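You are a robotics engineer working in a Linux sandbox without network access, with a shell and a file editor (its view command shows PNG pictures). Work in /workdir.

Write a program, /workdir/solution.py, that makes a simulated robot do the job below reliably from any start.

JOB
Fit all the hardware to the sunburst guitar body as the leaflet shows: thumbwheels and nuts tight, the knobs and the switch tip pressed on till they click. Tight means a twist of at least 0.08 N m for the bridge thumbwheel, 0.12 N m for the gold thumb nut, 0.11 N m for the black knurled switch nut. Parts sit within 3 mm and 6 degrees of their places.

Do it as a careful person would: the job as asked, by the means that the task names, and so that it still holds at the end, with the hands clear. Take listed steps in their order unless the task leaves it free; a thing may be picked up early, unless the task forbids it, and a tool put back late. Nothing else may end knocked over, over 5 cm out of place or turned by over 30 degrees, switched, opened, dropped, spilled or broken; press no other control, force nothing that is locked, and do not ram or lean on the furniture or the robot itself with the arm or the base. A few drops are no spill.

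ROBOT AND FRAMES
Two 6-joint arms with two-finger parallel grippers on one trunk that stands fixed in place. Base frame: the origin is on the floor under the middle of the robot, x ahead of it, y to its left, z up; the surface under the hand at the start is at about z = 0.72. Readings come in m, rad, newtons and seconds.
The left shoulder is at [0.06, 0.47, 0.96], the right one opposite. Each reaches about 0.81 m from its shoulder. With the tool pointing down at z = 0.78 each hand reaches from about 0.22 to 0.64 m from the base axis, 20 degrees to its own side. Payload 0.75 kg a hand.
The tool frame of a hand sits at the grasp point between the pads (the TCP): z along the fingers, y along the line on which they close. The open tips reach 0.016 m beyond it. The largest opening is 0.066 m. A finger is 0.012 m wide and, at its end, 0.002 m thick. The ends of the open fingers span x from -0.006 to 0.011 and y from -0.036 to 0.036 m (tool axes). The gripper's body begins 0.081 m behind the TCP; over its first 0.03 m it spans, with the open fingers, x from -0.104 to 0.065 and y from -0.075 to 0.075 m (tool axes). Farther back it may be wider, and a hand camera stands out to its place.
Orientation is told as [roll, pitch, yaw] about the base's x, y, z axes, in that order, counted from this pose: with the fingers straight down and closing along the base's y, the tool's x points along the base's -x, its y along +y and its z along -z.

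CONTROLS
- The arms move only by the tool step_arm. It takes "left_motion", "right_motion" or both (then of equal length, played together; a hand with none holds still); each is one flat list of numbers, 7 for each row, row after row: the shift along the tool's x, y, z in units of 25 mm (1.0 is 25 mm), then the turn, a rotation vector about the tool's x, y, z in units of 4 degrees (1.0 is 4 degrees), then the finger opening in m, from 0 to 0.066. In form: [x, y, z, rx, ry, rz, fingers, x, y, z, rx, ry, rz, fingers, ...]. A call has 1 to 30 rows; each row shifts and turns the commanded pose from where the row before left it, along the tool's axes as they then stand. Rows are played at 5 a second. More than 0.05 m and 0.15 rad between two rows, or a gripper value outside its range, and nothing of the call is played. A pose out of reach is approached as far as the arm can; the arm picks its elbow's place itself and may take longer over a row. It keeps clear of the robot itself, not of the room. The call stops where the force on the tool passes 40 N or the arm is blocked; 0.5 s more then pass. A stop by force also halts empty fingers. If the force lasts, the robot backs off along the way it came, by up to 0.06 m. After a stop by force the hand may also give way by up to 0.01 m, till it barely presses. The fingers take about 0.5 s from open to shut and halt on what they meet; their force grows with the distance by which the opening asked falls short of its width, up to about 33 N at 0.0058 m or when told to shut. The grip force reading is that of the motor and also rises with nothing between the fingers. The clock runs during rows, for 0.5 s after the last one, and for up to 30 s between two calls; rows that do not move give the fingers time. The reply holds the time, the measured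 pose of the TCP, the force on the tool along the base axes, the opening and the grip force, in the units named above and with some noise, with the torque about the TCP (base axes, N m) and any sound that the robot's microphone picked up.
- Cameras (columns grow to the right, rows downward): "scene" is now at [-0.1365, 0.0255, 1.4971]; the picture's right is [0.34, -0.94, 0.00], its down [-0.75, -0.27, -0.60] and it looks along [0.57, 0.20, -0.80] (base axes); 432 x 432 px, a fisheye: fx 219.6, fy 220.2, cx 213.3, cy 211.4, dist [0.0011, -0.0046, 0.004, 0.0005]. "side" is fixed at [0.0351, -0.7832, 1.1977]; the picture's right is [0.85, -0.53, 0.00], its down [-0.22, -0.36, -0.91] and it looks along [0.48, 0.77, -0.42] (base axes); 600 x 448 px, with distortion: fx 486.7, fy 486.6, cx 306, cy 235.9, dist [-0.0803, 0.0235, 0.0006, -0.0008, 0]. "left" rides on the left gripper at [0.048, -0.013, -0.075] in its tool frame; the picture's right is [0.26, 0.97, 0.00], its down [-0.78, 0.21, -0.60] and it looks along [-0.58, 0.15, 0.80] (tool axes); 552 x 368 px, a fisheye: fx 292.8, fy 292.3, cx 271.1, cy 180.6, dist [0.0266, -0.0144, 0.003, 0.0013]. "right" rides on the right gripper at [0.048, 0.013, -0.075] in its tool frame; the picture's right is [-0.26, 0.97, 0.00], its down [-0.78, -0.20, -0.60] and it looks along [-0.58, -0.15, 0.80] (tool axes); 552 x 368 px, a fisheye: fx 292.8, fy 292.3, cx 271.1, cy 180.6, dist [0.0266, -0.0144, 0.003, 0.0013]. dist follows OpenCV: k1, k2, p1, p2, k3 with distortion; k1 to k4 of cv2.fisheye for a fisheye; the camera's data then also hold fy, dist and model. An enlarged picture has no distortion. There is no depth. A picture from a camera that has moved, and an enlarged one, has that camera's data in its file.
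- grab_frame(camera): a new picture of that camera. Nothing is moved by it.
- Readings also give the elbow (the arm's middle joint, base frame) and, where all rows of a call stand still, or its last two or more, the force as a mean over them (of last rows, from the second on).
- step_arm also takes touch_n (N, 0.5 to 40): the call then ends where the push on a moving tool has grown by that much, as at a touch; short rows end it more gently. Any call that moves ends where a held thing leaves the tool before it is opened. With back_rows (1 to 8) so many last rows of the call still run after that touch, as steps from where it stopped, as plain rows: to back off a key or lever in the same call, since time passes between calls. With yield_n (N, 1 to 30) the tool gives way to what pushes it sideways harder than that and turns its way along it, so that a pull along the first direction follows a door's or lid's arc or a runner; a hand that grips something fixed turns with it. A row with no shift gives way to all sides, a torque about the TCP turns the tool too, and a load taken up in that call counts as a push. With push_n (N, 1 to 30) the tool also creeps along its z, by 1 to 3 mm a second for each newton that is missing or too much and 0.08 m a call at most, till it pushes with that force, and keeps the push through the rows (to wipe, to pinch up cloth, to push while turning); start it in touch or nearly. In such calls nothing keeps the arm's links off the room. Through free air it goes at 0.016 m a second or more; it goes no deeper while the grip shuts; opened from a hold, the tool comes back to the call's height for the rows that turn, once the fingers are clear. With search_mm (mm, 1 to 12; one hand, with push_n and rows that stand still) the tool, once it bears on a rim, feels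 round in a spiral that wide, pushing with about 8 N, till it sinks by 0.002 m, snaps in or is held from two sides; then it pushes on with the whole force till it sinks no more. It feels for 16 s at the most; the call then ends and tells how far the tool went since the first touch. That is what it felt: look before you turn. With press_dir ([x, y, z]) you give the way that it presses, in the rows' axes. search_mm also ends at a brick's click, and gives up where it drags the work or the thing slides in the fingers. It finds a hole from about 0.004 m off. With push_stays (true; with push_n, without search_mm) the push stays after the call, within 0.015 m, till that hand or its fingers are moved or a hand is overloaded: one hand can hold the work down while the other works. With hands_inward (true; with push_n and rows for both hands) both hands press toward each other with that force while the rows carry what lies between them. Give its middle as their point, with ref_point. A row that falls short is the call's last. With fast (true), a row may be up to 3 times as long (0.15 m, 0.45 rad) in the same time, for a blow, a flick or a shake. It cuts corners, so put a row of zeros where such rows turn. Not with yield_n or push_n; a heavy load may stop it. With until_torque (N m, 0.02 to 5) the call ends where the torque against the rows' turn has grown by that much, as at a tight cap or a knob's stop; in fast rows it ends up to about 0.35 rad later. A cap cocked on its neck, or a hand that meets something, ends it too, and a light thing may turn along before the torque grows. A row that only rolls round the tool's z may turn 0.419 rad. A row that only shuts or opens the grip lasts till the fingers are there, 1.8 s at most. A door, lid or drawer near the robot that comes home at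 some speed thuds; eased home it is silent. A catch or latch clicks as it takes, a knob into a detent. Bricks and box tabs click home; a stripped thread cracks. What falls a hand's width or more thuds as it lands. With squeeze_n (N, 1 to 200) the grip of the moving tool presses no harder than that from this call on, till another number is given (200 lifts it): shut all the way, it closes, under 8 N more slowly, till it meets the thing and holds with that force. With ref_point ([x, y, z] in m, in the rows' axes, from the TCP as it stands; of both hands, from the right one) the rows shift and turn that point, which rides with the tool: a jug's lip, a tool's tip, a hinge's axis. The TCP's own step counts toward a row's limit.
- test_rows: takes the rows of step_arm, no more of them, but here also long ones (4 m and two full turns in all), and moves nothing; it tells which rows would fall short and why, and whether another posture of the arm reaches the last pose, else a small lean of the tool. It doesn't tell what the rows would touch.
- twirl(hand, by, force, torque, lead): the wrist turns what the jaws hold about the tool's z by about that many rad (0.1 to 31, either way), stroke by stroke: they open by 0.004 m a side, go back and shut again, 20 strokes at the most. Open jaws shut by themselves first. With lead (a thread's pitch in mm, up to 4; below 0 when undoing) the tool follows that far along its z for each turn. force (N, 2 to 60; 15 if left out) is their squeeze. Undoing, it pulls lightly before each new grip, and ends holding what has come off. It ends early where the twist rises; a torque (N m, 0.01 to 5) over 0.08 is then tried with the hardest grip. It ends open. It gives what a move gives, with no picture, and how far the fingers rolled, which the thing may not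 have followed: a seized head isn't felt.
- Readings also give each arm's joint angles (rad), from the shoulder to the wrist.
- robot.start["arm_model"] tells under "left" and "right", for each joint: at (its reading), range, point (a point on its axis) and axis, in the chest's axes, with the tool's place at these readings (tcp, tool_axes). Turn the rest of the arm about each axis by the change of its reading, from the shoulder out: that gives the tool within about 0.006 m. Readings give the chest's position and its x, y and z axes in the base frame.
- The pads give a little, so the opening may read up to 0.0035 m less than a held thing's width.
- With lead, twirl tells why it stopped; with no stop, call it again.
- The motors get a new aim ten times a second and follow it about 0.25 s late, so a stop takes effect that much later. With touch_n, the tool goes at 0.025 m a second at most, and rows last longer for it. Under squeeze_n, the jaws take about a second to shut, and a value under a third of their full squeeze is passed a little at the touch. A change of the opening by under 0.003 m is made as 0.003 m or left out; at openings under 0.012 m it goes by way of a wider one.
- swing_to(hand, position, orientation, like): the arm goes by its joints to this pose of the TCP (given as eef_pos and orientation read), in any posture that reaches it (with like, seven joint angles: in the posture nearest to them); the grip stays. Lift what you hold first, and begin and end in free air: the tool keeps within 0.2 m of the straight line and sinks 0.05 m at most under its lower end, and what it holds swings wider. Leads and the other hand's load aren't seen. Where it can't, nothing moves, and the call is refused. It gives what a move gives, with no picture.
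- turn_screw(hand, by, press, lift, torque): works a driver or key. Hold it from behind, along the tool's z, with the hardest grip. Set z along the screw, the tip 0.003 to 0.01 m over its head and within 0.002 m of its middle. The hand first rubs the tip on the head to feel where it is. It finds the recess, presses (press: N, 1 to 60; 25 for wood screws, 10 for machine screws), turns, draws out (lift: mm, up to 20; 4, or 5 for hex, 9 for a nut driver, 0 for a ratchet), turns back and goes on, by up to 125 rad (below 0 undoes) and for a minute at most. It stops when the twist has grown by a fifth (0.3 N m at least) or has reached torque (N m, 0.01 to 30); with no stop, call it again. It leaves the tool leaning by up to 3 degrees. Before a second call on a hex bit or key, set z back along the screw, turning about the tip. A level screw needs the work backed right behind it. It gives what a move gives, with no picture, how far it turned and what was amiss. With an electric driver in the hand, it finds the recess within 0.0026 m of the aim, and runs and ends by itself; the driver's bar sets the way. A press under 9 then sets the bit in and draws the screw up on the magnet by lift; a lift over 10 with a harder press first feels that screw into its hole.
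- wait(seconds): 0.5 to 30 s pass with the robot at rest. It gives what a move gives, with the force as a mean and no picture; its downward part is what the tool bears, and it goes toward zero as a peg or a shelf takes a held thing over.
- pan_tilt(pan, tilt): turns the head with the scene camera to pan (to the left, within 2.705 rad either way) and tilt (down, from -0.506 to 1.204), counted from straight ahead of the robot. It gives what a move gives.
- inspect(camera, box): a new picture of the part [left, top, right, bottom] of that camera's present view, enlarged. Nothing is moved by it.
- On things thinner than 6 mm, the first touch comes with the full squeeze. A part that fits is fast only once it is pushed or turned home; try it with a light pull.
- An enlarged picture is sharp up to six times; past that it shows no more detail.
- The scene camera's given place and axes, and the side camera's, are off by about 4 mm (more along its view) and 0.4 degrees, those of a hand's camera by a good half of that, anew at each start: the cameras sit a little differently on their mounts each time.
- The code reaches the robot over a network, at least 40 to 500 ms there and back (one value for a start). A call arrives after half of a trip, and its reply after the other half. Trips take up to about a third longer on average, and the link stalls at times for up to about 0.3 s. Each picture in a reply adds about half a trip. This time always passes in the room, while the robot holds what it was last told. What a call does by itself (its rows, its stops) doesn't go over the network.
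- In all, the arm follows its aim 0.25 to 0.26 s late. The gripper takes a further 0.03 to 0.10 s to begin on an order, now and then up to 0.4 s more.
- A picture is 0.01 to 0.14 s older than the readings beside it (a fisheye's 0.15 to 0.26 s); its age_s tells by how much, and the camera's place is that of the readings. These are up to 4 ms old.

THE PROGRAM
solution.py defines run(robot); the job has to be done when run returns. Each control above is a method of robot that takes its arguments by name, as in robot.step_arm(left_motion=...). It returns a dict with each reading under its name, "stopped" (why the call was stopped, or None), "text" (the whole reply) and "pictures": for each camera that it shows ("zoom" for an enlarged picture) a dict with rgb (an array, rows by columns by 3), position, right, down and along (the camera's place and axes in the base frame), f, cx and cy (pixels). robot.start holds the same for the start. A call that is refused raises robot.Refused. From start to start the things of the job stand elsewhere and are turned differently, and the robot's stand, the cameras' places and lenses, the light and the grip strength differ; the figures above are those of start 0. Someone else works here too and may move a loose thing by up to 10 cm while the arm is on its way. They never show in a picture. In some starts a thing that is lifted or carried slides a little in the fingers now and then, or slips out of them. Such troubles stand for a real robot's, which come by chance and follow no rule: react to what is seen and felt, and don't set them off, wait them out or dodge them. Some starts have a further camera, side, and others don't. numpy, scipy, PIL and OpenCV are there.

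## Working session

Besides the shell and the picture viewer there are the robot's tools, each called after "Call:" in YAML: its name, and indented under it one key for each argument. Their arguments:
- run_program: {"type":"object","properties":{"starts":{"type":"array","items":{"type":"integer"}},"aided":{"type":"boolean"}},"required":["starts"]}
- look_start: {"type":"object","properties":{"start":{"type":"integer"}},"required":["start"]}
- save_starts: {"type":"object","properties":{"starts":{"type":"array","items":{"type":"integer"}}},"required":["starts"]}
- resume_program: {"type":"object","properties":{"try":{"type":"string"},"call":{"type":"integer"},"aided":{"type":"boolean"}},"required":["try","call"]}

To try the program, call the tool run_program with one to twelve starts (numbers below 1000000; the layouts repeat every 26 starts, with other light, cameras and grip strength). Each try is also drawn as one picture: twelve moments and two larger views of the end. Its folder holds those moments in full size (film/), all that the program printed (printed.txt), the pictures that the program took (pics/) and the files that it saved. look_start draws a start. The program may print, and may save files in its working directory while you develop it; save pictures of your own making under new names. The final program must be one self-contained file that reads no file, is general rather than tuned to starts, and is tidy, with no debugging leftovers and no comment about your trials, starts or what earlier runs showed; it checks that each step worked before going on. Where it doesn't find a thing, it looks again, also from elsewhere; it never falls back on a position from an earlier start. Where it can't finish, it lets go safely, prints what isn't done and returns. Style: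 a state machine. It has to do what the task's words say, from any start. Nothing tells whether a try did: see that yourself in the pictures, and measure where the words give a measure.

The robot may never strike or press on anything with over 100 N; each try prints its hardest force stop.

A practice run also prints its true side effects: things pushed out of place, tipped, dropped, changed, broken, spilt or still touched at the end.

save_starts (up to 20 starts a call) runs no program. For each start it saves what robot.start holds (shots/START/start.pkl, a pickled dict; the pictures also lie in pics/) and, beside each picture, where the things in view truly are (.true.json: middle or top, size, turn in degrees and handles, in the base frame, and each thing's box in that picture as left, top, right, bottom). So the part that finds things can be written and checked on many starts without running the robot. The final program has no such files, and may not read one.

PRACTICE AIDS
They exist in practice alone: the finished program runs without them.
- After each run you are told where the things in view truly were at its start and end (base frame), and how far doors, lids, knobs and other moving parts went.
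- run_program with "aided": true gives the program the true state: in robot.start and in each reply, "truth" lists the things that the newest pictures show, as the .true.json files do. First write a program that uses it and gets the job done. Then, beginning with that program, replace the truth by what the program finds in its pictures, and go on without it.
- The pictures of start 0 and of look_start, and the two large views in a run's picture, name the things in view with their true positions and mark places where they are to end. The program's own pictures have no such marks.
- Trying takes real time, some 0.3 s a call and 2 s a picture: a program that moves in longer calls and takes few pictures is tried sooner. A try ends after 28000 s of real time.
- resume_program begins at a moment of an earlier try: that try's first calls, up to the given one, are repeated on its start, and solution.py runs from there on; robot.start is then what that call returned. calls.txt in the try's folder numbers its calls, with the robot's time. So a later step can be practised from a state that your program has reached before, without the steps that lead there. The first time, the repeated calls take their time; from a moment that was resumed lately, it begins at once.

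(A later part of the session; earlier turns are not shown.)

```bash
cd /workdir; cat src/d_models.py src/e_vision.py
```

```text
# ---------------------------------------------------------------- models (mm)

WOOD, FELT, LACQUER, DARK, CREAM, GOLD, STEEL, AMBER, WHITE, COPPER = range(10)
COLOURS = {WOOD: ((0.33, 0.78, 0.05), (0.2, 0.3, 0.5)), FELT: ((0.05, 0.05, -0.2), (0.2, 0.3, 0.5)),
           LACQUER: ((1.25, 0.8, -0.1), (0.45, 0.7, 0.5)), DARK: ((0.1, 0.1, -0.35), (0.2, 0.35, 0.2)),
           CREAM: ((0.1, 0.4, 0.17), (0.12, 0.2, 0.12)), GOLD: ((0.5, 1.8, -0.1), (0.3, 0.5, 0.3)),
           STEEL: ((0.1, 0.15, -0.05), (0.15, 0.25, 0.3)), AMBER: ((0.8, 1.7, 0), (0.25, 0.4, 0.3)),
           WHITE: ((0.12, 0.22, 0.15), (0.12, 0.18, 0.15)), COPPER: ((1.1, 1.1, -0.2), (0.3, 0.4, 0.3))}


def colour_likeness(f, colour):
    mean, width = COLOURS[colour]
    off = (f - np.float32(mean)) / np.float32(width)
    return np.exp(-0.5 * dot(off, off)) - 0.3


BOARD_HALF, MAT_HALF, BOARD_THICK, MAT_THICK = (175, 450), (165, 235), 9, 2
BODY_TOP, BODY_OFFSET = 44.7, (0, 6)
BODY_OUTLINE = np.array([
    (-59.7, 222.6), (-77.0, 218.1), (-94.1, 212.6), (-110.1, 204.3), (-125.2, 194.2), (-138.5, 181.7),
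    (-149.7, 167.3), (-157.8, 150.9), (-163.1, 133.5), (-165.0, 115.5), (-163.9, 97.1), (-160.3, 78.9),
    (-154.0, 61.4), (-146.8, 44.1), (-138.2, 27.6), (-129.6, 11.7), (-120.6, -4.6), (-110.0, -19.4),
    (-105.7, -37.5), (-111.1, -55.5), (-117.4, -72.9), (-120.2, -91.4), (-126.9, -108.5), (-135.3, -125.5),
    (-134.5, -144.5), (-130.6, -163.3), (-119.0, -178.4), (-103.1, -189.3), (-81.6, -186.4), (-69.4, -169.2),
    (-61.8, -151.3), (-55.2, -136.4), (-43.7, -128.7), (-28.5, -141.0), (-9.4, -146.0), (9.0, -145.3),
    (27.0, -145.8), (45.1, -143.0), (59.7, -150.3), (69.7, -166.8), (75.2, -184.5), (79.4, -201.9),
    (83.9, -219.5), (90.0, -235.3), (110.5, -245.8), (127.5, -230.2), (135.6, -211.6), (139.6, -192.9),
    (140.9, -174.1), (140.0, -155.3), (137.1, -136.9), (132.0, -119.1), (125.4, -101.8), (119.0, -84.7),
    (113.4, -67.1), (110.6, -49.2), (112.7, -32.0), (117.9, -15.5), (125.4, 0.5), (133.9, 16.6),
    (142.5, 33.0), (150.5, 50.0), (157.5, 67.6), (162.6, 86.0), (165.6, 104.9), (166.1, 124.1),
    (163.8, 143.0), (156.8, 161.9), (140.4, 170.0), (124.7, 165.6), (106.0, 161.7), (86.3, 164.8),
    (69.9, 174.6), (55.9, 186.8), (42.6, 199.2), (28.2, 211.1), (11.9, 219.9), (-5.7, 224.1),
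    (-23.8, 225.7), (-41.9, 224.7)])
CAVITIES = ((0, 46.1, 35.5, 19.45), (0, 0, 33.3, 8.1), (0, -46.1, 35.5, 19.45), (0, -106.4, 25, 30))
JACK_HOLE = (-88.7, 186.3)
POSTS = ((-37.2, 102.0), (37.2, 102.0))
STUDS = ((-41.3, 149.3), (41.3, 149.3))
POTS = ((-88.1, 48.0), (-92.3, 118.8), (-133.5, 75.3), (-131.7, 145.9))
SWITCH = (86.2, -90.9)


def hull_core(points):
    hull = cv2.approxPolyDP(cv2.convexHull(np.float32(points)), 3.0, True)[:, 0].astype(float)
    return hull if cv2.contourArea(np.float32(hull), True) > 0 else hull[::-1]


def depth_in_body(points):
    return np.array([cv2.pointPolygonTest(np.float32(BODY_OUTLINE), (float(x), float(y)), True) for x, y in points])


def board_shape():
    """The work board with its mat; the origin is the middle of the board's top."""
    shape = Shape(step=6.0)
    shape.mark(box_core(*BOARD_HALF), 0, 0, contrast=(0, 0.3, 1))
    shape.mark(box_core(*MAT_HALF), 0, MAT_THICK, contrast=(0, -0.3, -1))
    shape.edges[:, 14:] *= -1
    shape.solid(box_core(*BOARD_HALF), 0, -BOARD_THICK, 0)
    grid = np.mgrid[-160:161:32, -430:431:22].reshape(2, -1).T.astype(float)
    for colour, where in ((WOOD, abs(grid[:, 1]) > MAT_HALF[1] + 8), (FELT, abs(grid[:, 1]) < MAT_HALF[1] - 8)):
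        shape.paint(np.c_[grid[where], np.full(where.sum(), 2)], UP, 32 * 22, colour)
    return shape


def body_shape():
    """The bare guitar body; the origin is the middle of the narrow cavity, on the top."""
    shape = Shape(step=2.5)
    ring = BODY_OUTLINE
    for _ in range(2):
        middle = (9 * (ring + np.roll(ring, -1, 0)) - np.roll(ring, 1, 0) - np.roll(ring, -2, 0)) / 16
        ring = np.stack([ring, middle], 1).reshape(-1, 2)
    along = np.roll(ring, -1, 0) - np.roll(ring, 1, 0)
    shape.rim(np.c_[ring, unit(along)[:, ::-1] * (1, -1), np.linalg.norm(along, axis=1) / 2], 0, 1, 6.0,
              contrast=(-0.3, 0, 1))
    for x, y, half_x, half_y in CAVITIES:
        shape.mark(box_core(half_x, half_y, (x, y)), 0, 0, contrast=(1, 0.3, 0))
    shape.circle(7.25, 0, JACK_HOLE, contrast=(0.5, 0.3, 1))
    grid = np.mgrid[-160:161:20, -240:221:20].reshape(2, -1).T.astype(float)
    grid = grid[(depth_in_body(grid) > 22) & ((abs(grid[:, 0]) > 40) | (grid[:, 1] > 70))]
    shape.paint(np.c_[grid, np.zeros(len(grid))], UP, 400, LACQUER)
    return shape


def body_solids():
    shape = Shape()
    for spans in (((0, 17), (72, 80)), ((56, 73), (16, 17)), ((16, 38), (54, 57)), ((37, 55),)):
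        shape.solid(hull_core(np.vstack([BODY_OUTLINE[a:b] for a, b in spans])), 0, MAT_THICK - BODY_TOP, -0.5)
    return shape.solids


def fittings_shape():
    """What stands on the bare body: posts, studs, pot shafts and the switch."""
    shape = Shape(step=1.0)
    F = DIM["fit"]
    for at in POSTS:
        shape.cylinder(F[0], 0, F[1], at=at)
        shape.cylinder(F[2], F[1], F[3], at=at, foot=False)
        shape.cylinder(F[4], F[3], F[5], at=at, chamfer=F[6], foot=False)
    for at in STUDS:
        shape.cylinder(F[7], 0, F[8], at=at)
        shape.cylinder(F[9], F[8], F[10], at=at, chamfer=F[11], foot=False)
    for at in POTS:
        shape.prism(polygon_core(F[12], 6, at), 0, 0, F[14])
        shape.cylinder(F[15], F[14], F[16], at=at, chamfer=F[17], foot=False)
    shape.cylinder(F[18], 0, F[19], at=SWITCH, chamfer=F[20])
    shape.cylinder(F[21], F[19], F[22], at=SWITCH, chamfer=F[23], foot=False)
    return shape


DIM = {"fit": [4.4, 1.5, 2.5, 7.5, 2, 20.7, 0.8, 6.9, 1.5, 3, 22, 1.0, 6.4, 0, 1.5, 3, 12.5, 0.7, 5.5, 9.3, 1.0, 2, 23.2, 0.8],
       "wheel": [9.3, 6, 2.7], "cap": [7.8, 8.3, 7.5, 9.6, 12], "nut": [8, 6, 5.7], "tip": [4.75, 16, 4], "knob": [12, 14.5, 2.5, 6, 15],
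       "jack": [6.75, 18, 11, 20, 7.5, 28, 3], "washer": [17, 1.6, 5.7], "bridge": [45, 7, 4.5, 10, 0.8, 37.1, 2.25, 10.4, 3.5, 2.5, 14],
       "tail": [52, 9.5, 7, 12, 2, 41.25, 3.25], "ring": [39.5, 23.5, 35.5, 19.5, 8.7, 44.5, 23.5, 39.8, 19],
       "twin": [35, 19, 12, 34.3, 9.2, 9.5, 26.5, 10.4, 2.3], "coil": [33, 8, 1.5, 25, 26.5, 32, 7.3, 10.4, 2.3], "cover": [35.5, 10.5, 3, 14]}
ROUND = box_core(0, 0)


def wheel_shape():
    F = DIM["wheel"]
    shape = Shape(0.8)
    shape.cylinder(F[0], 0, F[1], None, STEEL, hole=(ROUND, F[2]))
    shape.circle(F[2], F[1])
    shape.circle(F[2], 0, facing=-1)
    return shape


def cap_nut_shape():
    F = DIM["cap"]
    shape = Shape(0.8)
    shape.cylinder(F[0], 0, F[1], GOLD)
    shape.cylinder(F[2], F[1], F[3], GOLD, GOLD, foot=False)
    return shape


def switch_nut_shape():
    F = DIM["nut"]
    shape = Shape(0.8)
    shape.cylinder(F[0], 0, F[1], DARK, DARK, hole=(ROUND, F[2]))
    shape.circle(F[2], F[1])
    shape.circle(F[2], 0, facing=-1)
    return shape


def tip_shape():
    F = DIM["tip"]
    shape = Shape(0.7)
    shape.cylinder(F[0], 0, F[1], CREAM, CREAM, rounding=F[2])
    return shape


def knob_shape(colour):
    F = DIM["knob"]
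    shape = Shape(1.0)
    shape.cylinder(F[0], 0, F[1], colour, colour, rounding=F[2], hole=(ROUND, F[3]))
    shape.circle(F[3], F[4])
    shape.paint_level(ROUND, F[3], F[4], GOLD)
    shape.paint_level(ROUND, F[0], 0, colour, facing=-1)
    return shape


def jack_shape():
    F = DIM["jack"]
    shape = Shape(1.0)
    shape.cylinder(F[0], 0, F[1])
    shape.cylinder(F[2], F[1], F[3], None, STEEL)
    shape.cylinder(F[4], F[3], F[5], None, STEEL, foot=False)
    shape.circle(F[6], F[5])
    return shape


def washer_shape():
    F = DIM["washer"]
    shape = Shape(1.2)
    shape.cylinder(F[0], 0, F[1], CREAM, CREAM, hole=(ROUND, F[2]))
    shape.circle(F[2], F[1])
    return shape


def bridge_shape():
    F = DIM["bridge"]
    shape = Shape(1.4)
    shape.block(F[0], F[1], F[2], 0, F[3], None, STEEL, chamfer=F[4])
    for end in (-1, 1):
        shape.circle(F[6], F[3], (end * F[5], 0))
    for i in range(6):
        shape.block(F[8], F[9], 0.5, F[3], F[10], GOLD, GOLD, ((i - 2.5) * F[7], 0), rounding=0.5, foot=False)
    return shape


def tailpiece_shape():
    F = DIM["tail"]
    shape = Shape(1.6)
    shape.block(F[0], F[1], F[2], 0, F[3], GOLD, GOLD, chamfer=F[4])
    for end in (-1, 1):
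        shape.circle(F[6], F[3], (end * F[5], 0))
    return shape


def ring_shape():
    F = DIM["ring"]
    shape = Shape(1.6)
    shape.block(F[5], F[1], 0.6, 0, F[4], CREAM, CREAM, rounding=0.5, hole=(box_core(F[2], F[3]), 0))
    shape.mark(box_core(F[2] - 1.5, F[3] - 1.5), 1.5, F[4])
    shape.solids = []
    for side in (-1, 1):
        shape.solid(box_core(F[5], (F[1] - F[3]) / 2, (0, side * (F[1] + F[3]) / 2)), 0, 0, F[4])
        shape.solid(box_core((F[5] - F[2]) / 2, F[1], (side * (F[5] + F[2]) / 2, 0)), 0, 0, F[4])
        for end in (-1, 1):
            shape.circle(1.7, F[4] + 0.3, (end * F[7], side * F[8]))
    return shape


def twin_shape(colour):
    F = DIM["twin"]
    shape = Shape(1.8)
    shape.block(F[0], F[1], 0.6, 0, F[2], rounding=0.8)
    for side in (-1, 1):
        shape.block(F[3], F[4], F[4] - 0.3, F[2], F[6], colour, colour, (0, side * F[5]), chamfer=0.6)
        for i in range(6):
            shape.circle(F[8], F[6] + 0.4, ((i - 2.5) * F[7], side * F[5]))
    return shape


def coil_shape():
    F = DIM["coil"]
    shape = Shape(1.5)
    shape.block(F[0], F[1], 0.4, 0, F[2], rounding=0.3)
    shape.block(F[5], F[6], F[6] - 0.3, F[2], F[3], COPPER)
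    shape.block(F[0], F[1], 0.4, F[3], F[4], None, DARK, rounding=0.3)
    for i in range(6):
        shape.circle(F[8], F[4] + 0.4, ((i - 2.5) * F[7], 0))
    return shape


def cover_shape():
    F = DIM["cover"]
    shape = Shape(1.5)
    shape.block(F[0], F[1], F[2], 0, F[3], WHITE, WHITE, rounding=0.4)
    return shape


# Sections of a finger: z, then its extent in x, and in y from the tip's inner face.
FINGER = ((16.0, -1.8, 8.2, -0.07, 1.6), (-24.0, -16.0, 16.0, 3.9, 19.7), (-42.0, -23.0, 30.0, 5.7, 27.0))


def fingers_shape(gap):
    """Both fingers in the tool's axes, their tips a gap apart."""
    shape = Shape(step=1.0)
    for side in (1, -1):
        tip, root, base = ((np.array([(low, inner, z), (high, inner, z), (high, outer, z), (low, outer, z)])
                            + (0, gap / 2, 0)) * (1, side, 1) for z, low, high, inner, outer in FINGER)
        for near, far in ((tip, root), (root, base), (base, base - (0, 0, 39))):
            normals = unit(np.cross(np.roll(near, -1, 0) - near, near - far)) * side
            shape.solids.append(np.vstack([np.c_[normals, dot(normals, near)], (0, 0, 1, near[0, 2]),
                                           (0, 0, -1, -far[0, 2])]) * (1, 1, 1, MM))
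            for i in range(4 if near is tip else 0):
                shape.line(tip[i], root[i], normals[i - 1], normals[i], contrast=(0, 0, 1))
                shape.line(tip[i], tip[(i + 1) % 4], normals[i], UP, contrast=(0, 0, 1))
    return shape


# ---------------------------------------------------------------- vision

def features(rgb):
    """Redness, yellowness and brightness, scaled so that steps in each count about alike."""
    total = rgb.sum(-1) + 30
    return np.stack([3 * (rgb[..., 0] - rgb[..., 1]) / total, 6 * (rgb[..., 1] - rgb[..., 2]) / total,
                     0.35 * np.log(total / 400)], -1)


def sample(image, uv, border=cv2.BORDER_CONSTANT):
    grid = np.ascontiguousarray(uv.reshape(len(uv), -1, 2), np.float32)
    values = cv2.remap(image, grid, None, cv2.INTER_LINEAR, borderMode=border)
    return values.reshape(uv.shape[:-1] + image.shape[2:])


class View:
    """A picture with its lens, and the camera's pose as the robot reads it."""

    def __init__(self, picture, camera, balance=1.0):
        self.camera = camera
        self.rgb = picture["rgb"]
        self.smooth = cv2.GaussianBlur(self.rgb.astype(np.float32) * np.float32(balance), (0, 0), 0.8)
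        self.size = np.array(self.rgb.shape[1::-1])
        self.focus = np.array([picture["f"], picture.get("fy", picture["f"])], np.float32)
        self.centre = np.array([picture["cx"], picture["cy"]], np.float32)
        self.fisheye = [float(k) for k in picture["dist"]] if picture.get("model") == "fisheye" else None
        u, _, v = np.linalg.svd(np.array([picture["right"], picture["down"], picture["along"]]).T)
        self.read = pose(u @ v, picture["position"])
        self.joints, self.gap = None, 0.0
        self.maps = {}

    def bend(self, angle):
        k, square = self.fisheye, angle * angle
        return 1 + square * (k[0] + square * (k[1] + square * (k[2] + square * k[3])))

    def project(self, points):
        if self.fisheye:
            off = np.hypot(points[..., 0], points[..., 1]) + 1e-9
            angle = np.arctan2(off, points[..., 2])
            scale = angle * self.bend(np.minimum(angle, 1.5)) / off
        else:
            scale = 1 / np.maximum(points[..., 2], 1e-4)
        return points[..., :2] * scale[..., None] * self.focus + self.centre

    def rays(self, uv):
        xy = (uv - self.centre) / self.focus
        if not self.fisheye:
            return unit(np.concatenate([xy, np.ones(xy.shape[:-1] + (1,))], -1))
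        angle = off = np.linalg.norm(xy, axis=-1, keepdims=True) + 1e-9
        for _ in range(5):
            angle = off / self.bend(angle)
        return np.concatenate([xy * np.sin(angle) / off, np.cos(angle)], -1)

    def inside(self, uv, margin=3):
        return ((uv > margin) & (uv < self.size - 1 - margin)).all(-1)

    def pixel_map(self, kind, level):
        """Halved level times: the direction of edges as a doubled angle, or the likeness to a colour."""
        if (kind, level) not in self.maps:
            if level and kind != "features":
                found = cv2.pyrDown(self.pixel_map(kind, level - 1))
            elif kind == "features":
                found = features(self.smooth)
            elif kind == "edges":
                f = cv2.GaussianBlur(self.pixel_map("features", 0), (0, 0), 1.0)
                gx, gy = cv2.Sobel(f, -1, 1, 0, scale=0.5), cv2.Sobel(f, -1, 0, 1, scale=0.5)
                xx, xy, yy = dot(gx, gx), dot(gx, gy), dot(gy, gy)
                found = np.stack([xx - yy, 2 * xy], -1) / (xx + yy + 0.13 ** 2)[..., None]
            else:
                found = colour_likeness(self.pixel_map("features", 0), kind)
            self.maps[kind, level] = found.astype(np.float32)
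        return self.maps[kind, level]

    def look_up(self, kind, level, uv):
        return sample(self.pixel_map(kind, level), uv / 2 ** level)


class Sight:
    """A shape in a view. place(x) is its pose in the camera's frame for the state x."""

    def __init__(self, view, shape, place, screens=None, slack=0.08 * MM):
        self.view, self.shape, self.place, self.slack = view, shape, place, slack
        self.screens = screens or Solids()
        self.match = self.length = 0.0

    def motion(self, x, active):
        """How the shape moves in the camera's frame with each entry of the state."""
        back, D = inv(self.place(x)), np.zeros((6, len(x)))
        for i in active:
            moved = self.place(x + 1e-6 * (np.arange(len(x)) == i)) @ back
            D[:, i] = np.r_[moved[:3, 3], rotvec(moved)] / 1e-6
        return D

    def shown(self, T, points, margin):
        keep = np.flatnonzero(self.view.inside(self.view.project(points), margin))
        return keep[~Solids().add(self.shape.solids, T, -0.15 * MM).joined(self.screens).hide(points[keep])]

    def edges(self, T, margin=3):
        """Visible edge samples: points, pixels, normals and lengths in the picture, colour steps."""
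        edges, R = self.shape.edges, T[:3, :3]
        points = carry(T, edges[:, :3])
        tangent, a, b = (edges[:, i:i + 3] @ R.T for i in (3, 6, 9))
        ray, radius = unit(points), edges[:, 12]
        face_a, face_b = dot(a, ray), dot(b, ray)
        across = np.cross(ray, tangent)
        length = edges[:, 13] * np.linalg.norm(across, axis=1)
        silhouette = face_a * face_b < 0
        across = unit(across) * np.where(silhouette & (dot(across, a + b) > 0), 1, -1)[:, None]
        crease = (np.maximum(face_a, face_b) < -0.1) & (radius < 0.7 * MM)
        crease &= ~edges[:, 14:].any(1) | (face_a == face_b)
        out = np.where(crease[:, None], unit(a + b), across)
        bulge = 1 + 0.5 * radius ** 2 / dot(points, points)
        points = points + out * (radius * bulge)[:, None]
        keep = np.flatnonzero(crease | silhouette)
        keep = keep[self.shown(T, points[keep], margin)]
        points, across = points[keep], across[keep]
        self.kept = keep  #D
        uv = self.view.project(points)
        along = (self.view.project(points + 1e-5 * np.cross(ray[keep], across)) - uv) / 1e-5
        normal = unit(np.c_[along[:, 1], -along[:, 0]])
        return points, uv, normal, length[keep] * np.linalg.norm(along, axis=1), edges[keep, 14:]

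    def patches(self, T, margin=3):
        """Visible patches: points, areas in square pixels, colours."""
        patches = self.shape.patches
        points = carry(T, patches[:, :3])
        facing = -dot(patches[:, 3:6] @ T[:3, :3].T, unit(points))
        keep = np.flatnonzero(facing > 0.05)
        keep = keep[self.shown(T, points[keep], margin)]
        area = patches[:, 6] * facing * self.view.focus[0] ** 2 / dot(points, points)
        return points[keep], area[keep], patches[keep, 7].astype(int)

    def measure(self, x, reach):
        """Finds the colour steps within reach of each edge sample, along its normal."""
        points, uv, normal, length, contrast = self.edges(self.place(x))
        self.length, self.match = length.sum(), 0.0
        if len(points) < 4:
            return False
        here = dot(uv, normal)
        slope = np.stack([dot(self.view.project(points + e), normal) - here for e in np.eye(3) * 1e-6], 1) / 1e-6
        self.rows, self.pivot = np.hstack([slope, np.cross(points, slope)]), points.mean(0)
        self.noise = np.hypot(0.5, self.slack * np.linalg.norm(slope, axis=1))
        self.share, self.lengths = np.minimum(length / 5, 1), length
        steps = np.arange(-reach - 3, reach + 3.1, 0.75)
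        sideways = np.c_[-normal[:, 1], normal[:, 0]] * np.clip(length / 3, 0.7, 2.5)[:, None]
        line = uv[:, None] + steps[:, None] * normal[:, None]
        profile = sum(sample(self.view.smooth, line + k * sideways[:, None], cv2.BORDER_REPLICATE)
                      for k in (-1, 0, 1)) / 3
        f = features(profile)
        change = f[:, 4:] - f[:, :-4]
        strength = np.where(contrast.any(1)[:, None], dot(change, unit(contrast)[:, None]),
                            np.linalg.norm(change, axis=-1))
        peak = np.zeros_like(strength)
        peak[:, 2:-2] = np.where((strength[:, 2:-2] >= strength[:, 1:-3]) & (strength[:, 2:-2] > strength[:, 3:-1]),
                                 strength[:, 2:-2], 0)
        best = np.argsort(-peak, axis=1)[:, :4]
        index = np.arange(len(points))[:, None]
        found = np.maximum(peak[index, best] - 0.03, 0)
        self.strength = found ** 2 / (found ** 2 + 0.08 ** 2)
        middle = np.clip(best, 2, peak.shape[1] - 3) + 2
        window = middle[..., None] + np.arange(-2, 3)
        jump = profile[index, middle + 2] - profile[index, middle - 2]
        rise = dot(profile[index[..., None], window + 1] - profile[index[..., None], window - 1], jump[:, :, None])
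        rise = np.maximum(rise - 0.4 * rise.max(-1, keepdims=True), 0) + 1e-9
        self.offsets = dot(rise, steps[window]) / rise.sum(-1)
        self.drawn = uv, normal  #D
        return True

    def evidence(self, twist, width):
        """Information and pull on the shape's twist, from the steps near where the edges are expected."""
        miss = self.offsets - (self.rows @ twist)[:, None]
        sigma = np.hypot(width, self.noise)
        weight = self.strength * np.exp(-0.5 * (miss / sigma[:, None]) ** 2)
        total = weight.sum(1)
        target = dot(weight, self.offsets) / (total + 1e-9)
        weighted = self.rows.T * (self.share * total / (total + 0.25) / (self.noise ** 2 + 0.25 * width ** 2))
        self.hits = (self.strength * np.exp(-0.5 * (miss / (1.3 * self.noise[:, None])) ** 2)).max(1)
        self.match = self.hits @ self.lengths / self.length
        about = np.eye(6)
        about[:3, 3:] = np.cross(np.eye(3), self.pivot)
        floor = about @ spread(0.5 * self.slack / MM, 0.02) @ about.T
        information = weighted @ self.rows
        damp = np.linalg.inv(np.eye(6) + information @ floor)
        return damp @ information, damp @ weighted @ target


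def refine(sights, mean, cov, start=None, reaches=(7, 4)):
    """Updates a Gaussian state so that the sights' edges lie on the steps in their pictures."""
    x, identity = (mean if start is None else start).copy(), np.eye(len(mean))
    motions = [sight.motion(x, np.flatnonzero(np.diag(cov))) for sight in sights]
    gain = identity
    for reach in reaches:
        seen = [(sight, D) for sight, D in zip(sights, motions) if sight.measure(x, reach)]
        step = np.zeros(len(x))
        for width in reach * np.array([0.5, 0.35, 0.22, 0.12, 0.06]):
            information, pull = 0 * identity, np.zeros(len(x))
            for sight, D in seen:
                H, g = sight.evidence(D @ step, width)
                information, pull = information + D.T @ H @ D, pull + D.T @ g
            gain = np.linalg.inv(identity + cov @ information)
            step = gain @ (cov @ pull + mean - x)
        x += step
    cov = gain @ cov
    return x, (cov + cov.T) / 2


def twisted(points, twists):
    """The points under each of many twists about the origin."""
    angle = np.linalg.norm(twists[:, 3:], axis=1)[:, None, None] + 1e-9
    K = np.cross(np.eye(3), twists[:, None, 3:]) / angle
    R = np.eye(3) + np.sin(angle) * K + (1 - np.cos(angle)) * K @ K
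    return points.astype(np.float32) @ R.transpose(0, 2, 1).astype(np.float32) + twists[:, None, :3].astype(np.float32)


def search(sight, mean, cov, colour=1.0, tries=250):
    """Searches a Gaussian state, coarse to fine, for the place where a shape's edges and colours fit."""
    view, T = sight.view, sight.place(mean)
    points, uv, normal, length, _ = sight.edges(T, margin=-40)
    if len(points) < 4:
        return mean
    thin = slice(None, None, 1 + len(points) // 220)
    points, normal, length = points[thin], normal[thin], length[thin]
    doubled = np.c_[normal[:, 0] ** 2 - normal[:, 1] ** 2, 2 * normal.prod(1)] * (length / length.sum())[:, None]
    spots, area, colours = sight.patches(T, margin=-40)
    thin = slice(None, None, 1 + len(spots) // 200)
    spots, area, colours = spots[thin], area[thin] / (area[thin].sum() + 1e-9), colours[thin]
    pivot, D = points.mean(0), sight.motion(mean, np.flatnonzero(np.diag(cov)))
    D[:3] += np.cross(D[3:].T, pivot).T
    values, vectors = np.linalg.eigh(D @ cov @ D.T)
    live = values > 1e-11
    basis, back = vectors[:, live] * np.sqrt(values[live]), vectors[:, live] / np.sqrt(values[live])
    cloud = np.vstack([points, spots]) - pivot
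    random = np.random.default_rng(1)
    centre, root = np.zeros(live.sum()), np.eye(live.sum())
    for turn in range(9):
        draws = centre + random.standard_normal((tries * (3 if turn == 0 else 1), len(centre))) @ root.T
        draws[0] = centre
        moved = twisted(cloud, draws @ basis.T) + pivot.astype(np.float32)
        uv = view.project(moved)
        scatter = np.median(np.linalg.norm(uv[1:40, ::5] - uv[0, ::5], axis=-1))
        level = int(np.clip(math.log2(max(scatter, 1e-3) / 4), 0, 3))
        score = dot(view.look_up("edges", level, uv[:, :len(points)]), doubled).sum(1) * 1.5 ** level
        for kind in np.unique(colours) if colour else ():
            these = np.flatnonzero(colours == kind)
            score += colour * view.look_up(kind, level, uv[:, len(points) + these]) @ area[these]
        score -= 0.004 * dot(draws, draws)
        elite = draws[np.argsort(-score)[:tries // 10]]
        centre = elite[:6].mean(0)
        root = np.linalg.cholesky(0.8 * (elite - centre).T @ (elite - centre) / len(elite) + 0.2 * root @ root.T)
        if scatter < 2.5:
            break
    return mean + cov @ D.T @ back @ centre
```

```bash
cd /workdir; cat src/f_world.py src/g_arm.py src/i_survey.py src/y_debug.py; cat dev/lib.py dev/build.py; cat /tmp/x.py
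```

```text
# ---------------------------------------------------------------- what is known of the world

class World:
    """One Gaussian estimate of the arms' and cameras' errors, the board's place and the body's place."""

    PLAY = 1.3e-3

    def __init__(self, start):
        chest = np.array(start["chest position"])
        self.chain = {side: Chain(start["arm_model"][side], chest) for side in SIDES}
        self.wide = {camera: View(start["pictures"][camera], camera) for camera in (*SIDES, "scene")}
        self.mount = {side: inv(tool_reading(start, side)) @ self.wide[side].read for side in SIDES}
        mount = [2.5 * MM] * 3 + [0.3 * DEG] * 3
        blocks = {"head": [4 * MM] * 3 + [0.5 * DEG] * 3, "board": [0.08, 0.08, 3 * MM, 1.0 * DEG],
                  "body": [0.08, 0.08, 1.0 * DEG]}
        for side in SIDES:
            blocks.update({(side, "offset"): np.array([1.5, 1.5, 1.5, 2.5, 2.5, 2.5]) * DEG,
                           (side, "play"): [self.PLAY] * 6, (side, "mount"): mount})
        ends = np.cumsum([len(b) for b in blocks.values()])
        self.at = {name: slice(end - len(b), end) for (name, b), end in zip(blocks.items(), ends)}
        self.x, self.cov = np.zeros(ends[-1]), np.diag(np.concatenate(list(blocks.values())) ** 2)
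        self.x[self.at["board"]] = 0.5, 0.02, 0.729, 0
        self.x[self.at["body"]] = 0.5 + BODY_OFFSET[0] * MM, 0.02 + BODY_OFFSET[1] * MM, 0
        for i in (0, 1):
            a, b = self.at["board"].start + i, self.at["body"].start + i
            self.cov[a, b] = self.cov[b, a] = 0.08 ** 2 - 0.5 * (4 * MM) ** 2
        self.board_shape, self.body_shape, self.fittings = board_shape(), body_shape(), fittings_shape()
        self.body_solids = body_solids()
        self.balance = {camera: np.ones(3) for camera in (*SIDES, "scene")}
        self.parts = []

    def board(self, x=None):
        *place, turn = (self.x if x is None else x)[self.at["board"]]
        return pose(rot_z(turn), place)

    def body(self, x=None):
        x = self.x if x is None else x
        *place, turn = x[self.at["body"]]
        return pose(rot_z(turn), (*place, x[self.at["board"]][2] + BODY_TOP * MM))

    def offsets(self, side, x=None):
        x = self.x if x is None else x
        return x[self.at[side, "offset"]] + x[self.at[side, "play"]]

    def tool(self, side, joints, x=None):
        """The true pose of a hand for the joint angles that it reads."""
        return self.chain[side].forward(joints + self.offsets(side, x))

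    def lens(self, side, x=None):
        """The true pose of a hand's camera in its tool frame."""
        return self.mount[side] @ nudge((self.x if x is None else x)[self.at[side, "mount"]])

    def eye(self, view, x=None):
        if view.camera == "scene":
            return view.read @ nudge((self.x if x is None else x)[self.at["head"]])
        return self.tool(view.camera, view.joints, x) @ self.lens(view.camera, x)

    def view(self, picture, camera, gap=0.0):
        view = View(picture, camera, self.balance[camera])
        if camera != "scene":
            view.joints, view.gap = self.chain[camera].inverse(view.read @ inv(self.mount[camera])), gap
        return view

    def loosen(self, name, deviations):
        block = self.at[name]
        self.cov[block, block] += np.diag(np.square(deviations))

    def moved(self, side, change):
        """Joints that have moved have lost part of their former play."""
        keep = np.ones(len(self.x))
        block = self.at[side, "play"]
        keep[block] = np.exp(-np.abs(change).sum() / 0.6) * np.where(abs(change) > 1e-3, 0.92, 1)
        self.x *= keep
        self.cov *= np.outer(keep, keep)
        self.loosen((side, "play"), self.PLAY * np.sqrt(1 - keep[block] ** 2))

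    def finger_screens(self, view, margin):
        screens = Solids()
        if view.camera != "scene":
            screens.add(fingers_shape(view.gap / MM).solids, inv(self.lens(view.camera)), margin)
        return screens

    def screens(self, view, but=None, margin=1.2 * MM):
        """What may hide things in a view: the fingers and the parts."""
        screens, back = self.finger_screens(view, margin), inv(self.eye(view))
        for part in self.parts:
            if part is not but and part.known:
                screens.add([part.kind.hull], back @ self.pose_of(part), margin)
        return screens

    def pose_of(self, part):
        return part.pose

    def fixed_sights(self, view):
        back, screens = inv(self.eye(view)), self.screens(view)
        on_body = lambda x: inv(self.eye(view, x)) @ self.body(x)
        standing = Solids().add(self.fittings.solids, back @ self.body(), 1 * MM)
        bulk = Solids().add(self.body_solids, back @ self.body(), 6 * MM)
        return [Sight(view, self.body_shape, on_body, screens.joined(standing), 0.25 * MM),
                Sight(view, self.board_shape, lambda x: inv(self.eye(view, x)) @ self.board(x),
                      screens.joined(bulk), 0.5 * MM)]

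    def doubt(self, sight):
        """By how many pixels a sight's edges may lie off where they are expected."""
        points = sight.edges(sight.place(self.x))[0]
        if len(points) < 4:
            return 0.0
        D = sight.motion(self.x, range(len(self.x)))
        cov, worst = D @ self.cov @ D.T, 0.0
        for point in points[::1 + len(points) // 5]:
            across = np.cross(np.eye(3), unit(point))
            rows = across @ np.hstack([np.eye(3), np.cross(np.eye(3), point).T])
            worst = max(worst, math.sqrt(np.trace(rows @ cov @ rows.T)) / np.linalg.norm(point))
        return worst * sight.view.focus[0]

    def update(self, sights, need=0.3):
        """Takes in the sights if the first one, which leads the search, is borne out; tells whether it is."""
        doubt = self.doubt(sights[0])
        start = search(sights[0], self.x, self.cov) if doubt > 5 else None
        x, cov = refine(sights, self.x, self.cov, start, (12, 7, 4) if doubt > 5 else (8, 4))
        trace("update", sights[0].view.camera, "doubt", doubt, [(s.match, s.length) for s in sights])  #D
        if sights[0].match < need:
            return False
        self.x, self.cov = x, cov
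        return True

    def finger_sight(self, view):
        return Sight(view, fingers_shape(view.gap / MM), lambda x: inv(self.lens(view.camera, x)), None, 0.15 * MM)


# ---------------------------------------------------------------- arms

SIDES = ("left", "right")
DOWN = np.diag([-1.0, 1.0, -1.0])
OPEN = 0.066


def tool_reading(reply, side):
    roll, pitch, yaw = reply[side + "_orientation"]
    return pose(rot_z(yaw) @ rot_y(pitch) @ rot((roll, 0, 0)) @ DOWN, reply[side + "_eef_pos"])


def hand_pose(point, bearing, tilt=0.0):
    """The tool at a point, its camera looking along a bearing, its fingers leaning that way by tilt."""
    return pose(rot_z(bearing) @ rot_y(-tilt) @ DOWN, point)


class Arm:
    """One arm. Its joints trail their command by a friction band, which the rows make up for."""

    LAG_UP = np.array([1.5, 5.0, 7.0, 1.0, 2.5, 3.5]) * 1e-3
    LAG_DOWN = np.array([-1.5, -20.0, -6.0, -1.0, -2.5, -3.5]) * 1e-3

    def __init__(self, robot, world, side):
        self.robot, self.world, self.side, self.chain = robot, world, side, world.chain[side]
        self.joints = self.chain.inverse(tool_reading(robot.start, side))
        self.lag, self.opening = np.zeros(6), OPEN
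        self.note(robot.start)

    def note(self, reply):
        joints = self.chain.inverse(tool_reading(reply, self.side))
        self.world.moved(self.side, joints - self.joints)
        self.lag = np.clip(self.lag - (joints - self.joints), self.LAG_DOWN, self.LAG_UP)
        self.joints, self.reply = joints, reply
        self.gap, self.force = reply[self.side + "_finger_gap"], np.array(reply[self.side + "_contact_force"])

    def tool(self):
        return self.world.tool(self.side, self.joints)

    def joints_for(self, T):
        return self.chain.inverse(T) - self.world.offsets(self.side)

    def bearing(self, point):
        return math.atan2(point[1] - self.chain.shoulder[1], point[0] - self.chain.shoulder[0])

    def rows(self, path, openings):
        """Rows that lead the joints through a path, each joint pressed to the edge of its friction band."""
        rows, aim, joints, lag = [], self.chain.forward(self.joints + self.lag), self.joints, self.lag
        for goal, opening in zip(path, openings):
            change = goal - joints
            lag = np.clip(lag + 25 * change * np.minimum(abs(change) / 1e-3, 1), self.LAG_DOWN, self.LAG_UP)
            joints, ahead = goal, self.chain.forward(goal + lag)
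            step = inv(aim) @ ahead
            rows += [*(step[:3, 3] / 0.025), *(rotvec(step) / (4 * DEG)), opening]
            aim = ahead
        self.lag = joints + lag - self.joints
        return [round(float(value), 5) for value in rows]

    def play(self, path, opening=None, rest=0, **options):
        """Runs a path of joint angles; returns why it was stopped, if it was."""
        self.opening = self.opening if opening is None else opening
        path = list(path) + [path[-1] if len(path) else self.joints] * rest
        for first in range(0, len(path), 30):
            piece = path[first:first + 30]
            reply = self.robot.step_arm(**{self.side + "_motion": self.rows(piece, [self.opening] * len(piece))},
                                        **options)
            self.note(reply)
            trace(self.side, "t", reply["clock"], len(piece), "miss", apart(self.chain.forward(piece[-1]), self.chain.forward(self.joints)) * 1e3, "dq", (self.joints - piece[-1]) * 1e3, "F", self.force, "gap", self.gap, reply["stopped"], options or "", extra(reply))  #D
            if reply["stopped"]:
                return reply["stopped"]
        return None

    @staticmethod
    def shares(a, b, pace):
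        """How far along a move each row gets; the last rows are shorter."""
        d = apart(a, b)
        count = max(np.linalg.norm(d[:3]) / pace, np.linalg.norm(d[3:]) / min(0.11, 4 * pace), 1)
        steps = np.ones(math.ceil(count))
        if count > 1.5:
            steps = np.r_[0.5, steps[1:], 0.5, 0.2]
        return np.cumsum(steps) / steps.sum()

    def line(self, goal, pace=0.03, start=None):
        """Joint angles along a straight move of the true tool."""
        start = self.tool() if start is None else start
        return [self.joints_for(between(start, goal, share)) for share in self.shares(start, goal, pace)]

    def sweep(self, goal, start=None):
        """Joint angles along a move by the joints that does not sink below its straight line."""
        start = self.tool() if start is None else start
        a, b = self.chain.inverse(start), self.chain.inverse(goal)
        fine = [self.chain.forward(a + (b - a) * share) for share in np.linspace(0, 1, 9)]
        steps = np.array([apart(p, q) for p, q in zip(fine, fine[1:])])
        count = 8 * max(np.linalg.norm(steps[:, :3], axis=1).max() / 0.034, np.linalg.norm(steps[:, 3:], axis=1).max() / 0.115)
        path = []
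        for share in self.shares(shift(), shift(count * 0.03), 0.03):
            T = self.chain.forward(a + (b - a) * share)
            T[2, 3] = max(T[2, 3], start[2, 3] + share * (goal[2, 3] - start[2, 3]))
            path.append(self.joints_for(T))
        return path

    def go(self, goal, pace=0.03, **options):
        return self.play(self.line(goal, pace), **options)

    def picture(self, box=None):
        reply = self.robot.grab_frame(camera=self.side) if box is None else self.robot.inspect(camera=self.side, box=box)
        view = self.world.view(next(iter(reply["pictures"].values())), self.side, self.gap)
        keep_picture(view, self.world)  #D
        return view


# ---------------------------------------------------------------- looking

def zoom_box(world, camera, eye, points, least=92, margin=1.15):
    """A square of a camera's picture that holds the points."""
    wide = world.wide[camera]
    uv = wide.project(carry(inv(eye), np.array(points)))
    low, high = uv.min(0), uv.max(0)
    side = int(np.clip(margin * (high - low).max(), least, wide.size.min()))
    corner = np.clip((low + high - side) / 2, 0, wide.size - side).astype(int)
    return [int(v) for v in (*corner, *(corner + side))]


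def ball(centre, radius):
    return centre + radius * np.vstack([np.eye(3), -np.eye(3)])


class Head:
    def __init__(self, robot, world):
        self.robot, self.world = robot, world
        self.read = world.wide["scene"].read

    def turn_to(self, point):
        away = point - self.read[:3, 3]
        pan, tilt = math.atan2(away[1], away[0]), math.atan2(-away[2], math.hypot(*away[:2]))
        self.robot.pan_tilt(pan=float(pan), tilt=float(min(tilt, 1.2)))
        self.world.loosen("head", [0.3 * MM] * 3 + [0.15 * DEG] * 3)
        return self.picture()

    def picture(self, points=None):
        if points is None:
            reply = self.robot.grab_frame(camera="scene")
        else:
            reply = self.robot.inspect(camera="scene", box=zoom_box(self.world, "scene", self.read, points, 72, 1.0))
        view = self.world.view(next(iter(reply["pictures"].values())), "scene")
        self.read = view.read
        keep_picture(view, self.world)  #D
        return view


def viewpoint(arm, point, distance, turn=0.0, tilt=0.0):
    """A pose in reach whose camera sees a point ahead of the fingers."""
    T = hand_pose(point, arm.bearing(point) + turn, tilt)
    T[:3, 3] -= T[:3, :3] @ (arm.world.mount[arm.side][:3, 3] + distance * unit(np.array([-0.3, 0, 1])))
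    while arm.chain.stretch(T) > 0.57:
        T[:2, 3] += 0.01 * unit(arm.chain.shoulder[:2] - T[:2, 3])
    return T


def park_pose(arm):
    return hand_pose((0.33, math.copysign(0.62, arm.chain.shoulder[1]), 1.03), 0.0)


def calibrate(arm):
    """Learns an arm's joint offsets and its camera's mount from the fingers and the body."""
    world, own = arm.world, math.copysign(1, arm.chain.shoulder[1])
    seen, views = 0, []
    for place, distance, turn, tilt in (((0, 0.07), 0.34, 0, 0), ((-0.02, 0.05), 0.27, 70, -10),
                                        ((0, 0.0), 0.24, -20, 28), ((-0.03, 0.1), 0.27, -80, -10),
                                        ((-0.05, 0.07), 0.25, 140, -20)):
        point = carry(world.body(), np.array([place[0], own * place[1], 0]))
        arm.play(arm.sweep(viewpoint(arm, point, distance, own * turn * DEG, tilt * DEG)), rest=1)
        view = arm.picture()
        sights = world.fixed_sights(view)
        seen += world.update(sights)
        show(sights, world.x, "cal")  #D
        if not views:
            views.append(arm.picture([156, 50, 396, 290]))
            sights = [world.finger_sight(views[0])]
            world.update(sights)
            show(sights, world.x, "fingers")  #D
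    trace(arm.side, "offsets", world.offsets(arm.side) / DEG, "mount", world.lens(arm.side)[:3, 3] / MM, world.x[world.at[arm.side, "mount"]] * 1e3, "board", world.x[world.at["board"]] * 1e3, "body", world.x[world.at["body"]] * 1e3)  #D
    return seen >= 3
import pickle, time, os
np.set_printoptions(precision=1, suppress=True, linewidth=220)
_log = [None]
def _fmt(v):
    if isinstance(v, (float, np.floating)): return "%.3g" % v if abs(v) < 100 else "%.0f" % v
    if isinstance(v, (list, tuple)): return "(" + " ".join(_fmt(u) for u in v) + ")"
    return str(v)
def trace(*a):
    if _log[0] is None: _log[0] = open("log.txt", "a", buffering=1)
    print(*[_fmt(v) for v in a], file=_log[0])
_KNOWN = ("clock", "left_", "right_", "chest", "head pan")
def extra(reply):
    return " | ".join(l for l in reply["text"].split("\n") if l.strip() and not l.startswith(_KNOWN) and "joints allow" not in l)
_count = [0]
def keep_picture(view, world, tag=""):
    _count[0] += 1; view.number = _count[0]
    trace("picture", view.number, view.camera, float(view.focus[0]), tag)
    os.makedirs("v", exist_ok=True)
    d = {k: v for k, v in view.__dict__.items() if k not in ("smooth", "maps", "rgb")}
    d["png"] = cv2.imencode(".png", view.rgb, [cv2.IMWRITE_PNG_COMPRESSION, 1])[1]
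    parts = [{k: (v.name if k == "kind" else v) for k, v in p.__dict__.items()} for p in world.parts]
    pickle.dump((d, world.x, world.cov, world.mount, world.balance, parts, tag), open("v/%04d.pkl" % view.number, "wb"))
def overlay(sights, x, scale=1):
    im = np.ascontiguousarray(sights[0].view.rgb.copy())
    im = (255 * (im / 255.) ** .75).astype(np.uint8)
    if scale != 1: im = cv2.resize(im, None, fx=scale, fy=scale, interpolation=cv2.INTER_CUBIC)
    for s in sights:
        uv = s.edges(s.place(x))[1]
        for u in (uv + .5) * scale - .5: cv2.circle(im, tuple(int(round(c * 8)) for c in u), 6, (0, 255, 0), -1, cv2.LINE_AA, 3)
    return im
def show(sights, x, tag=""):
    im = overlay(sights, x); n = getattr(sights[0].view, "number", 0)
    cv2.putText(im, "%d %s %s" % (n, tag, " ".join("%.2f" % s.match for s in sights)), (3, 14), 0, .5, (0, 255, 255), 1)
    os.makedirs("o", exist_ok=True); cv2.imwrite("o/%04d_%s.jpg" % (n, tag.replace(" ", "_")), im[..., ::-1], [cv2.IMWRITE_JPEG_QUALITY, 88])
import sys,os; sys.path.insert(0,'/workdir/dev')
os.environ['OPENBLAS_NUM_THREADS']='1'
import build
open('/tmp/sol_dev.py','w').write(build.source()); exec(compile(build.source(),'/tmp/sol_dev.py','exec'))
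import glob
from PIL import Image
_log[0]=sys.stdout
START=pickle.load(open('/workdir/shots/0/start.pkl','rb'))
def sheet(ims,out='/tmp/m1.png',cols=3,w=None):
    if w: ims=[cv2.resize(i,(w,i.shape[0]*w//i.shape[1]),interpolation=cv2.INTER_AREA) for i in ims]
    H=max(i.shape[0] for i in ims); W=max(i.shape[1] for i in ims); M=np.zeros((H*((len(ims)+cols-1)//cols),W*cols,3),np.uint8)
    for k,i in enumerate(ims): M[k//cols*H:k//cols*H+i.shape[0],k%cols*W:k%cols*W+i.shape[1]]=i
    Image.fromarray(M).save(out)
def load_view(run,n,world=None):
    d,x,cov,mount,balance,parts,tag=pickle.load(open(f'/workdir/runs/{run}/v/{n:04d}.pkl','rb'))
    w=world or World(START); w.x,w.cov,w.mount,w.balance=x,cov,mount,balance
    v=View.__new__(View); v.__dict__.update(d); v.rgb=cv2.imdecode(d['png'],1); del v.png; v.maps={}; v.tag=tag
    v.smooth=cv2.GaussianBlur(v.rgb.astype(np.float32)*np.float32(balance[v.camera]),(0,0),.8)
    if 'Part' in globals():
        w.parts=[]
        for p in parts:
            q=Part.__new__(Part); q.__dict__.update(p); q.kind=KINDS[p['kind']]; w.parts.append(q)
    return v,w
def tags(run):
    out={}
    for l in open(f'/workdir/runs/{run}/log.txt'):
        if l.startswith('TAG'):
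            a=l.replace('[',' ').replace(']',' ').split(); out.setdefault(a[2],[]).append((int(a[1]),np.array(a[3:6],float)*MM))
    return out
def crop(v,w,p,r,size=330,gamma=.75):
    c=carry(inv(w.eye(v)),p); u=v.project(c); k=size/2/(r/c[2]*v.focus[0]); M=np.array([[k,0,size/2-k*u[0]],[0,k,size/2-k*u[1]]])
    return (255*(cv2.warpAffine(v.rgb,M,(size,size),flags=cv2.INTER_CUBIC)/255.)**gamma).astype(np.uint8),M
"""build.py [extra.py] | --final"""
import sys,glob,re
def source(final=False,extra=None):
    files=sorted(glob.glob('/workdir/src/*.py'))
    if final: files=[f for f in files if 'y_debug' not in f]
    s=''.join(open(f).read() for f in files)
    if final: s=''.join(l for l in s.splitlines(True) if not l.rstrip().endswith('#D'))
    if extra: s+='\n\n'+open(extra).read()
    return s
if __name__=='__main__':
    a=sys.argv[1:]; s=source('--final' in a,next((x for x in a if x.endswith('.py')),None))
    compile(s,'solution.py','exec'); open('/workdir/solution.py','w').write(s); print(len(s.splitlines()),'lines')
def run(robot):
    world=World(robot.start); arms={s:Arm(robot,world,s) for s in SIDES}; head=Head(robot,world)
    for a in arms.values(): a.play(a.sweep(park_pose(a)))
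    view=head.turn_to(world.body()[:3,3]); S=world.fixed_sights(view); world.update(S)
    c=world.board()[:3,3]; view=head.picture(c+np.array([(i*.2,j*.25,0) for i in (-1,1) for j in (-1,1)])); world.update(world.fixed_sights(view))
    near=world.board()[0,3]<.45
    T={t['name']+str(i):(t['centre'],max(t['size'])/2) for i,t in enumerate(robot.start['truth'])}
    if near: T.update(tip=([.554,-.232,.734],.01),black=([.358,-.296,.737],.012),nut=([.33,-.236,.732],.01))
    else: T.update(tip=([.464,-.223,.734],.01),black=([.337,-.307,.737],.012),nut=([.511,-.207,.732],.01))
    def look(a,p,r,d,turn,tilt,tag):
        a.play(a.sweep(viewpoint(a,p,d,turn*DEG,tilt*DEG)),rest=1)
        v=a.picture(); S=world.fixed_sights(v); S.sort(key=lambda s:-len(s.edges(s.place(world.x))[0])*s.shape.step); world.update(S)
        v=a.picture(zoom_box(world,a.side,world.eye(v),ball(p,r))); trace('TAG',v.number,tag,p*1e3)
    for a in arms.values():
        calibrate(a); own=1 if a.side=='left' else -1
        if near:
            for at in (POSTS[0],STUDS[0],POSTS[1],STUDS[1],POTS[0],POTS[1],POTS[2],POTS[3]) if own>0 else (SWITCH,):
                p=carry(world.body(),np.array([*at,10])*MM)
                for turn,tilt in ((0,35),(0,-15),(-90,25)) if at[0]<0 else ((0,35),(0,0),(45,35)):
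                    look(a,p,.015,.165 if tilt>0 else .14,turn*own,tilt,'fit%d_%d'%tuple(at))
        done=set()
        for name,(p,r) in sorted(T.items(),key=lambda t:t[1][0][0]):
            p=np.array(p); key=name.rstrip('0123456789')
            if p[1]*own<0 or key in done or (near and key not in ('tip','nut','amber speed knob','six-saddle bridge','gold tailpiece','pickup ring','cream twin-coil pickup')): continue
            done.add(key); p=p+world.board()[:3,3]-np.array(T[[k for k in T if 'washer' in k][0]][0])-(.088,.2756,-.009)
            for turn,tilt in ((0,-10),(70,25),(-50,30)):
                look(a,p,r+.006,.175+r/2,turn*own,tilt,key.replace(' ','_'))
        a.play(a.sweep(shift(z=.08)@a.tool()))
        a.play(a.sweep(park_pose(a)))
```

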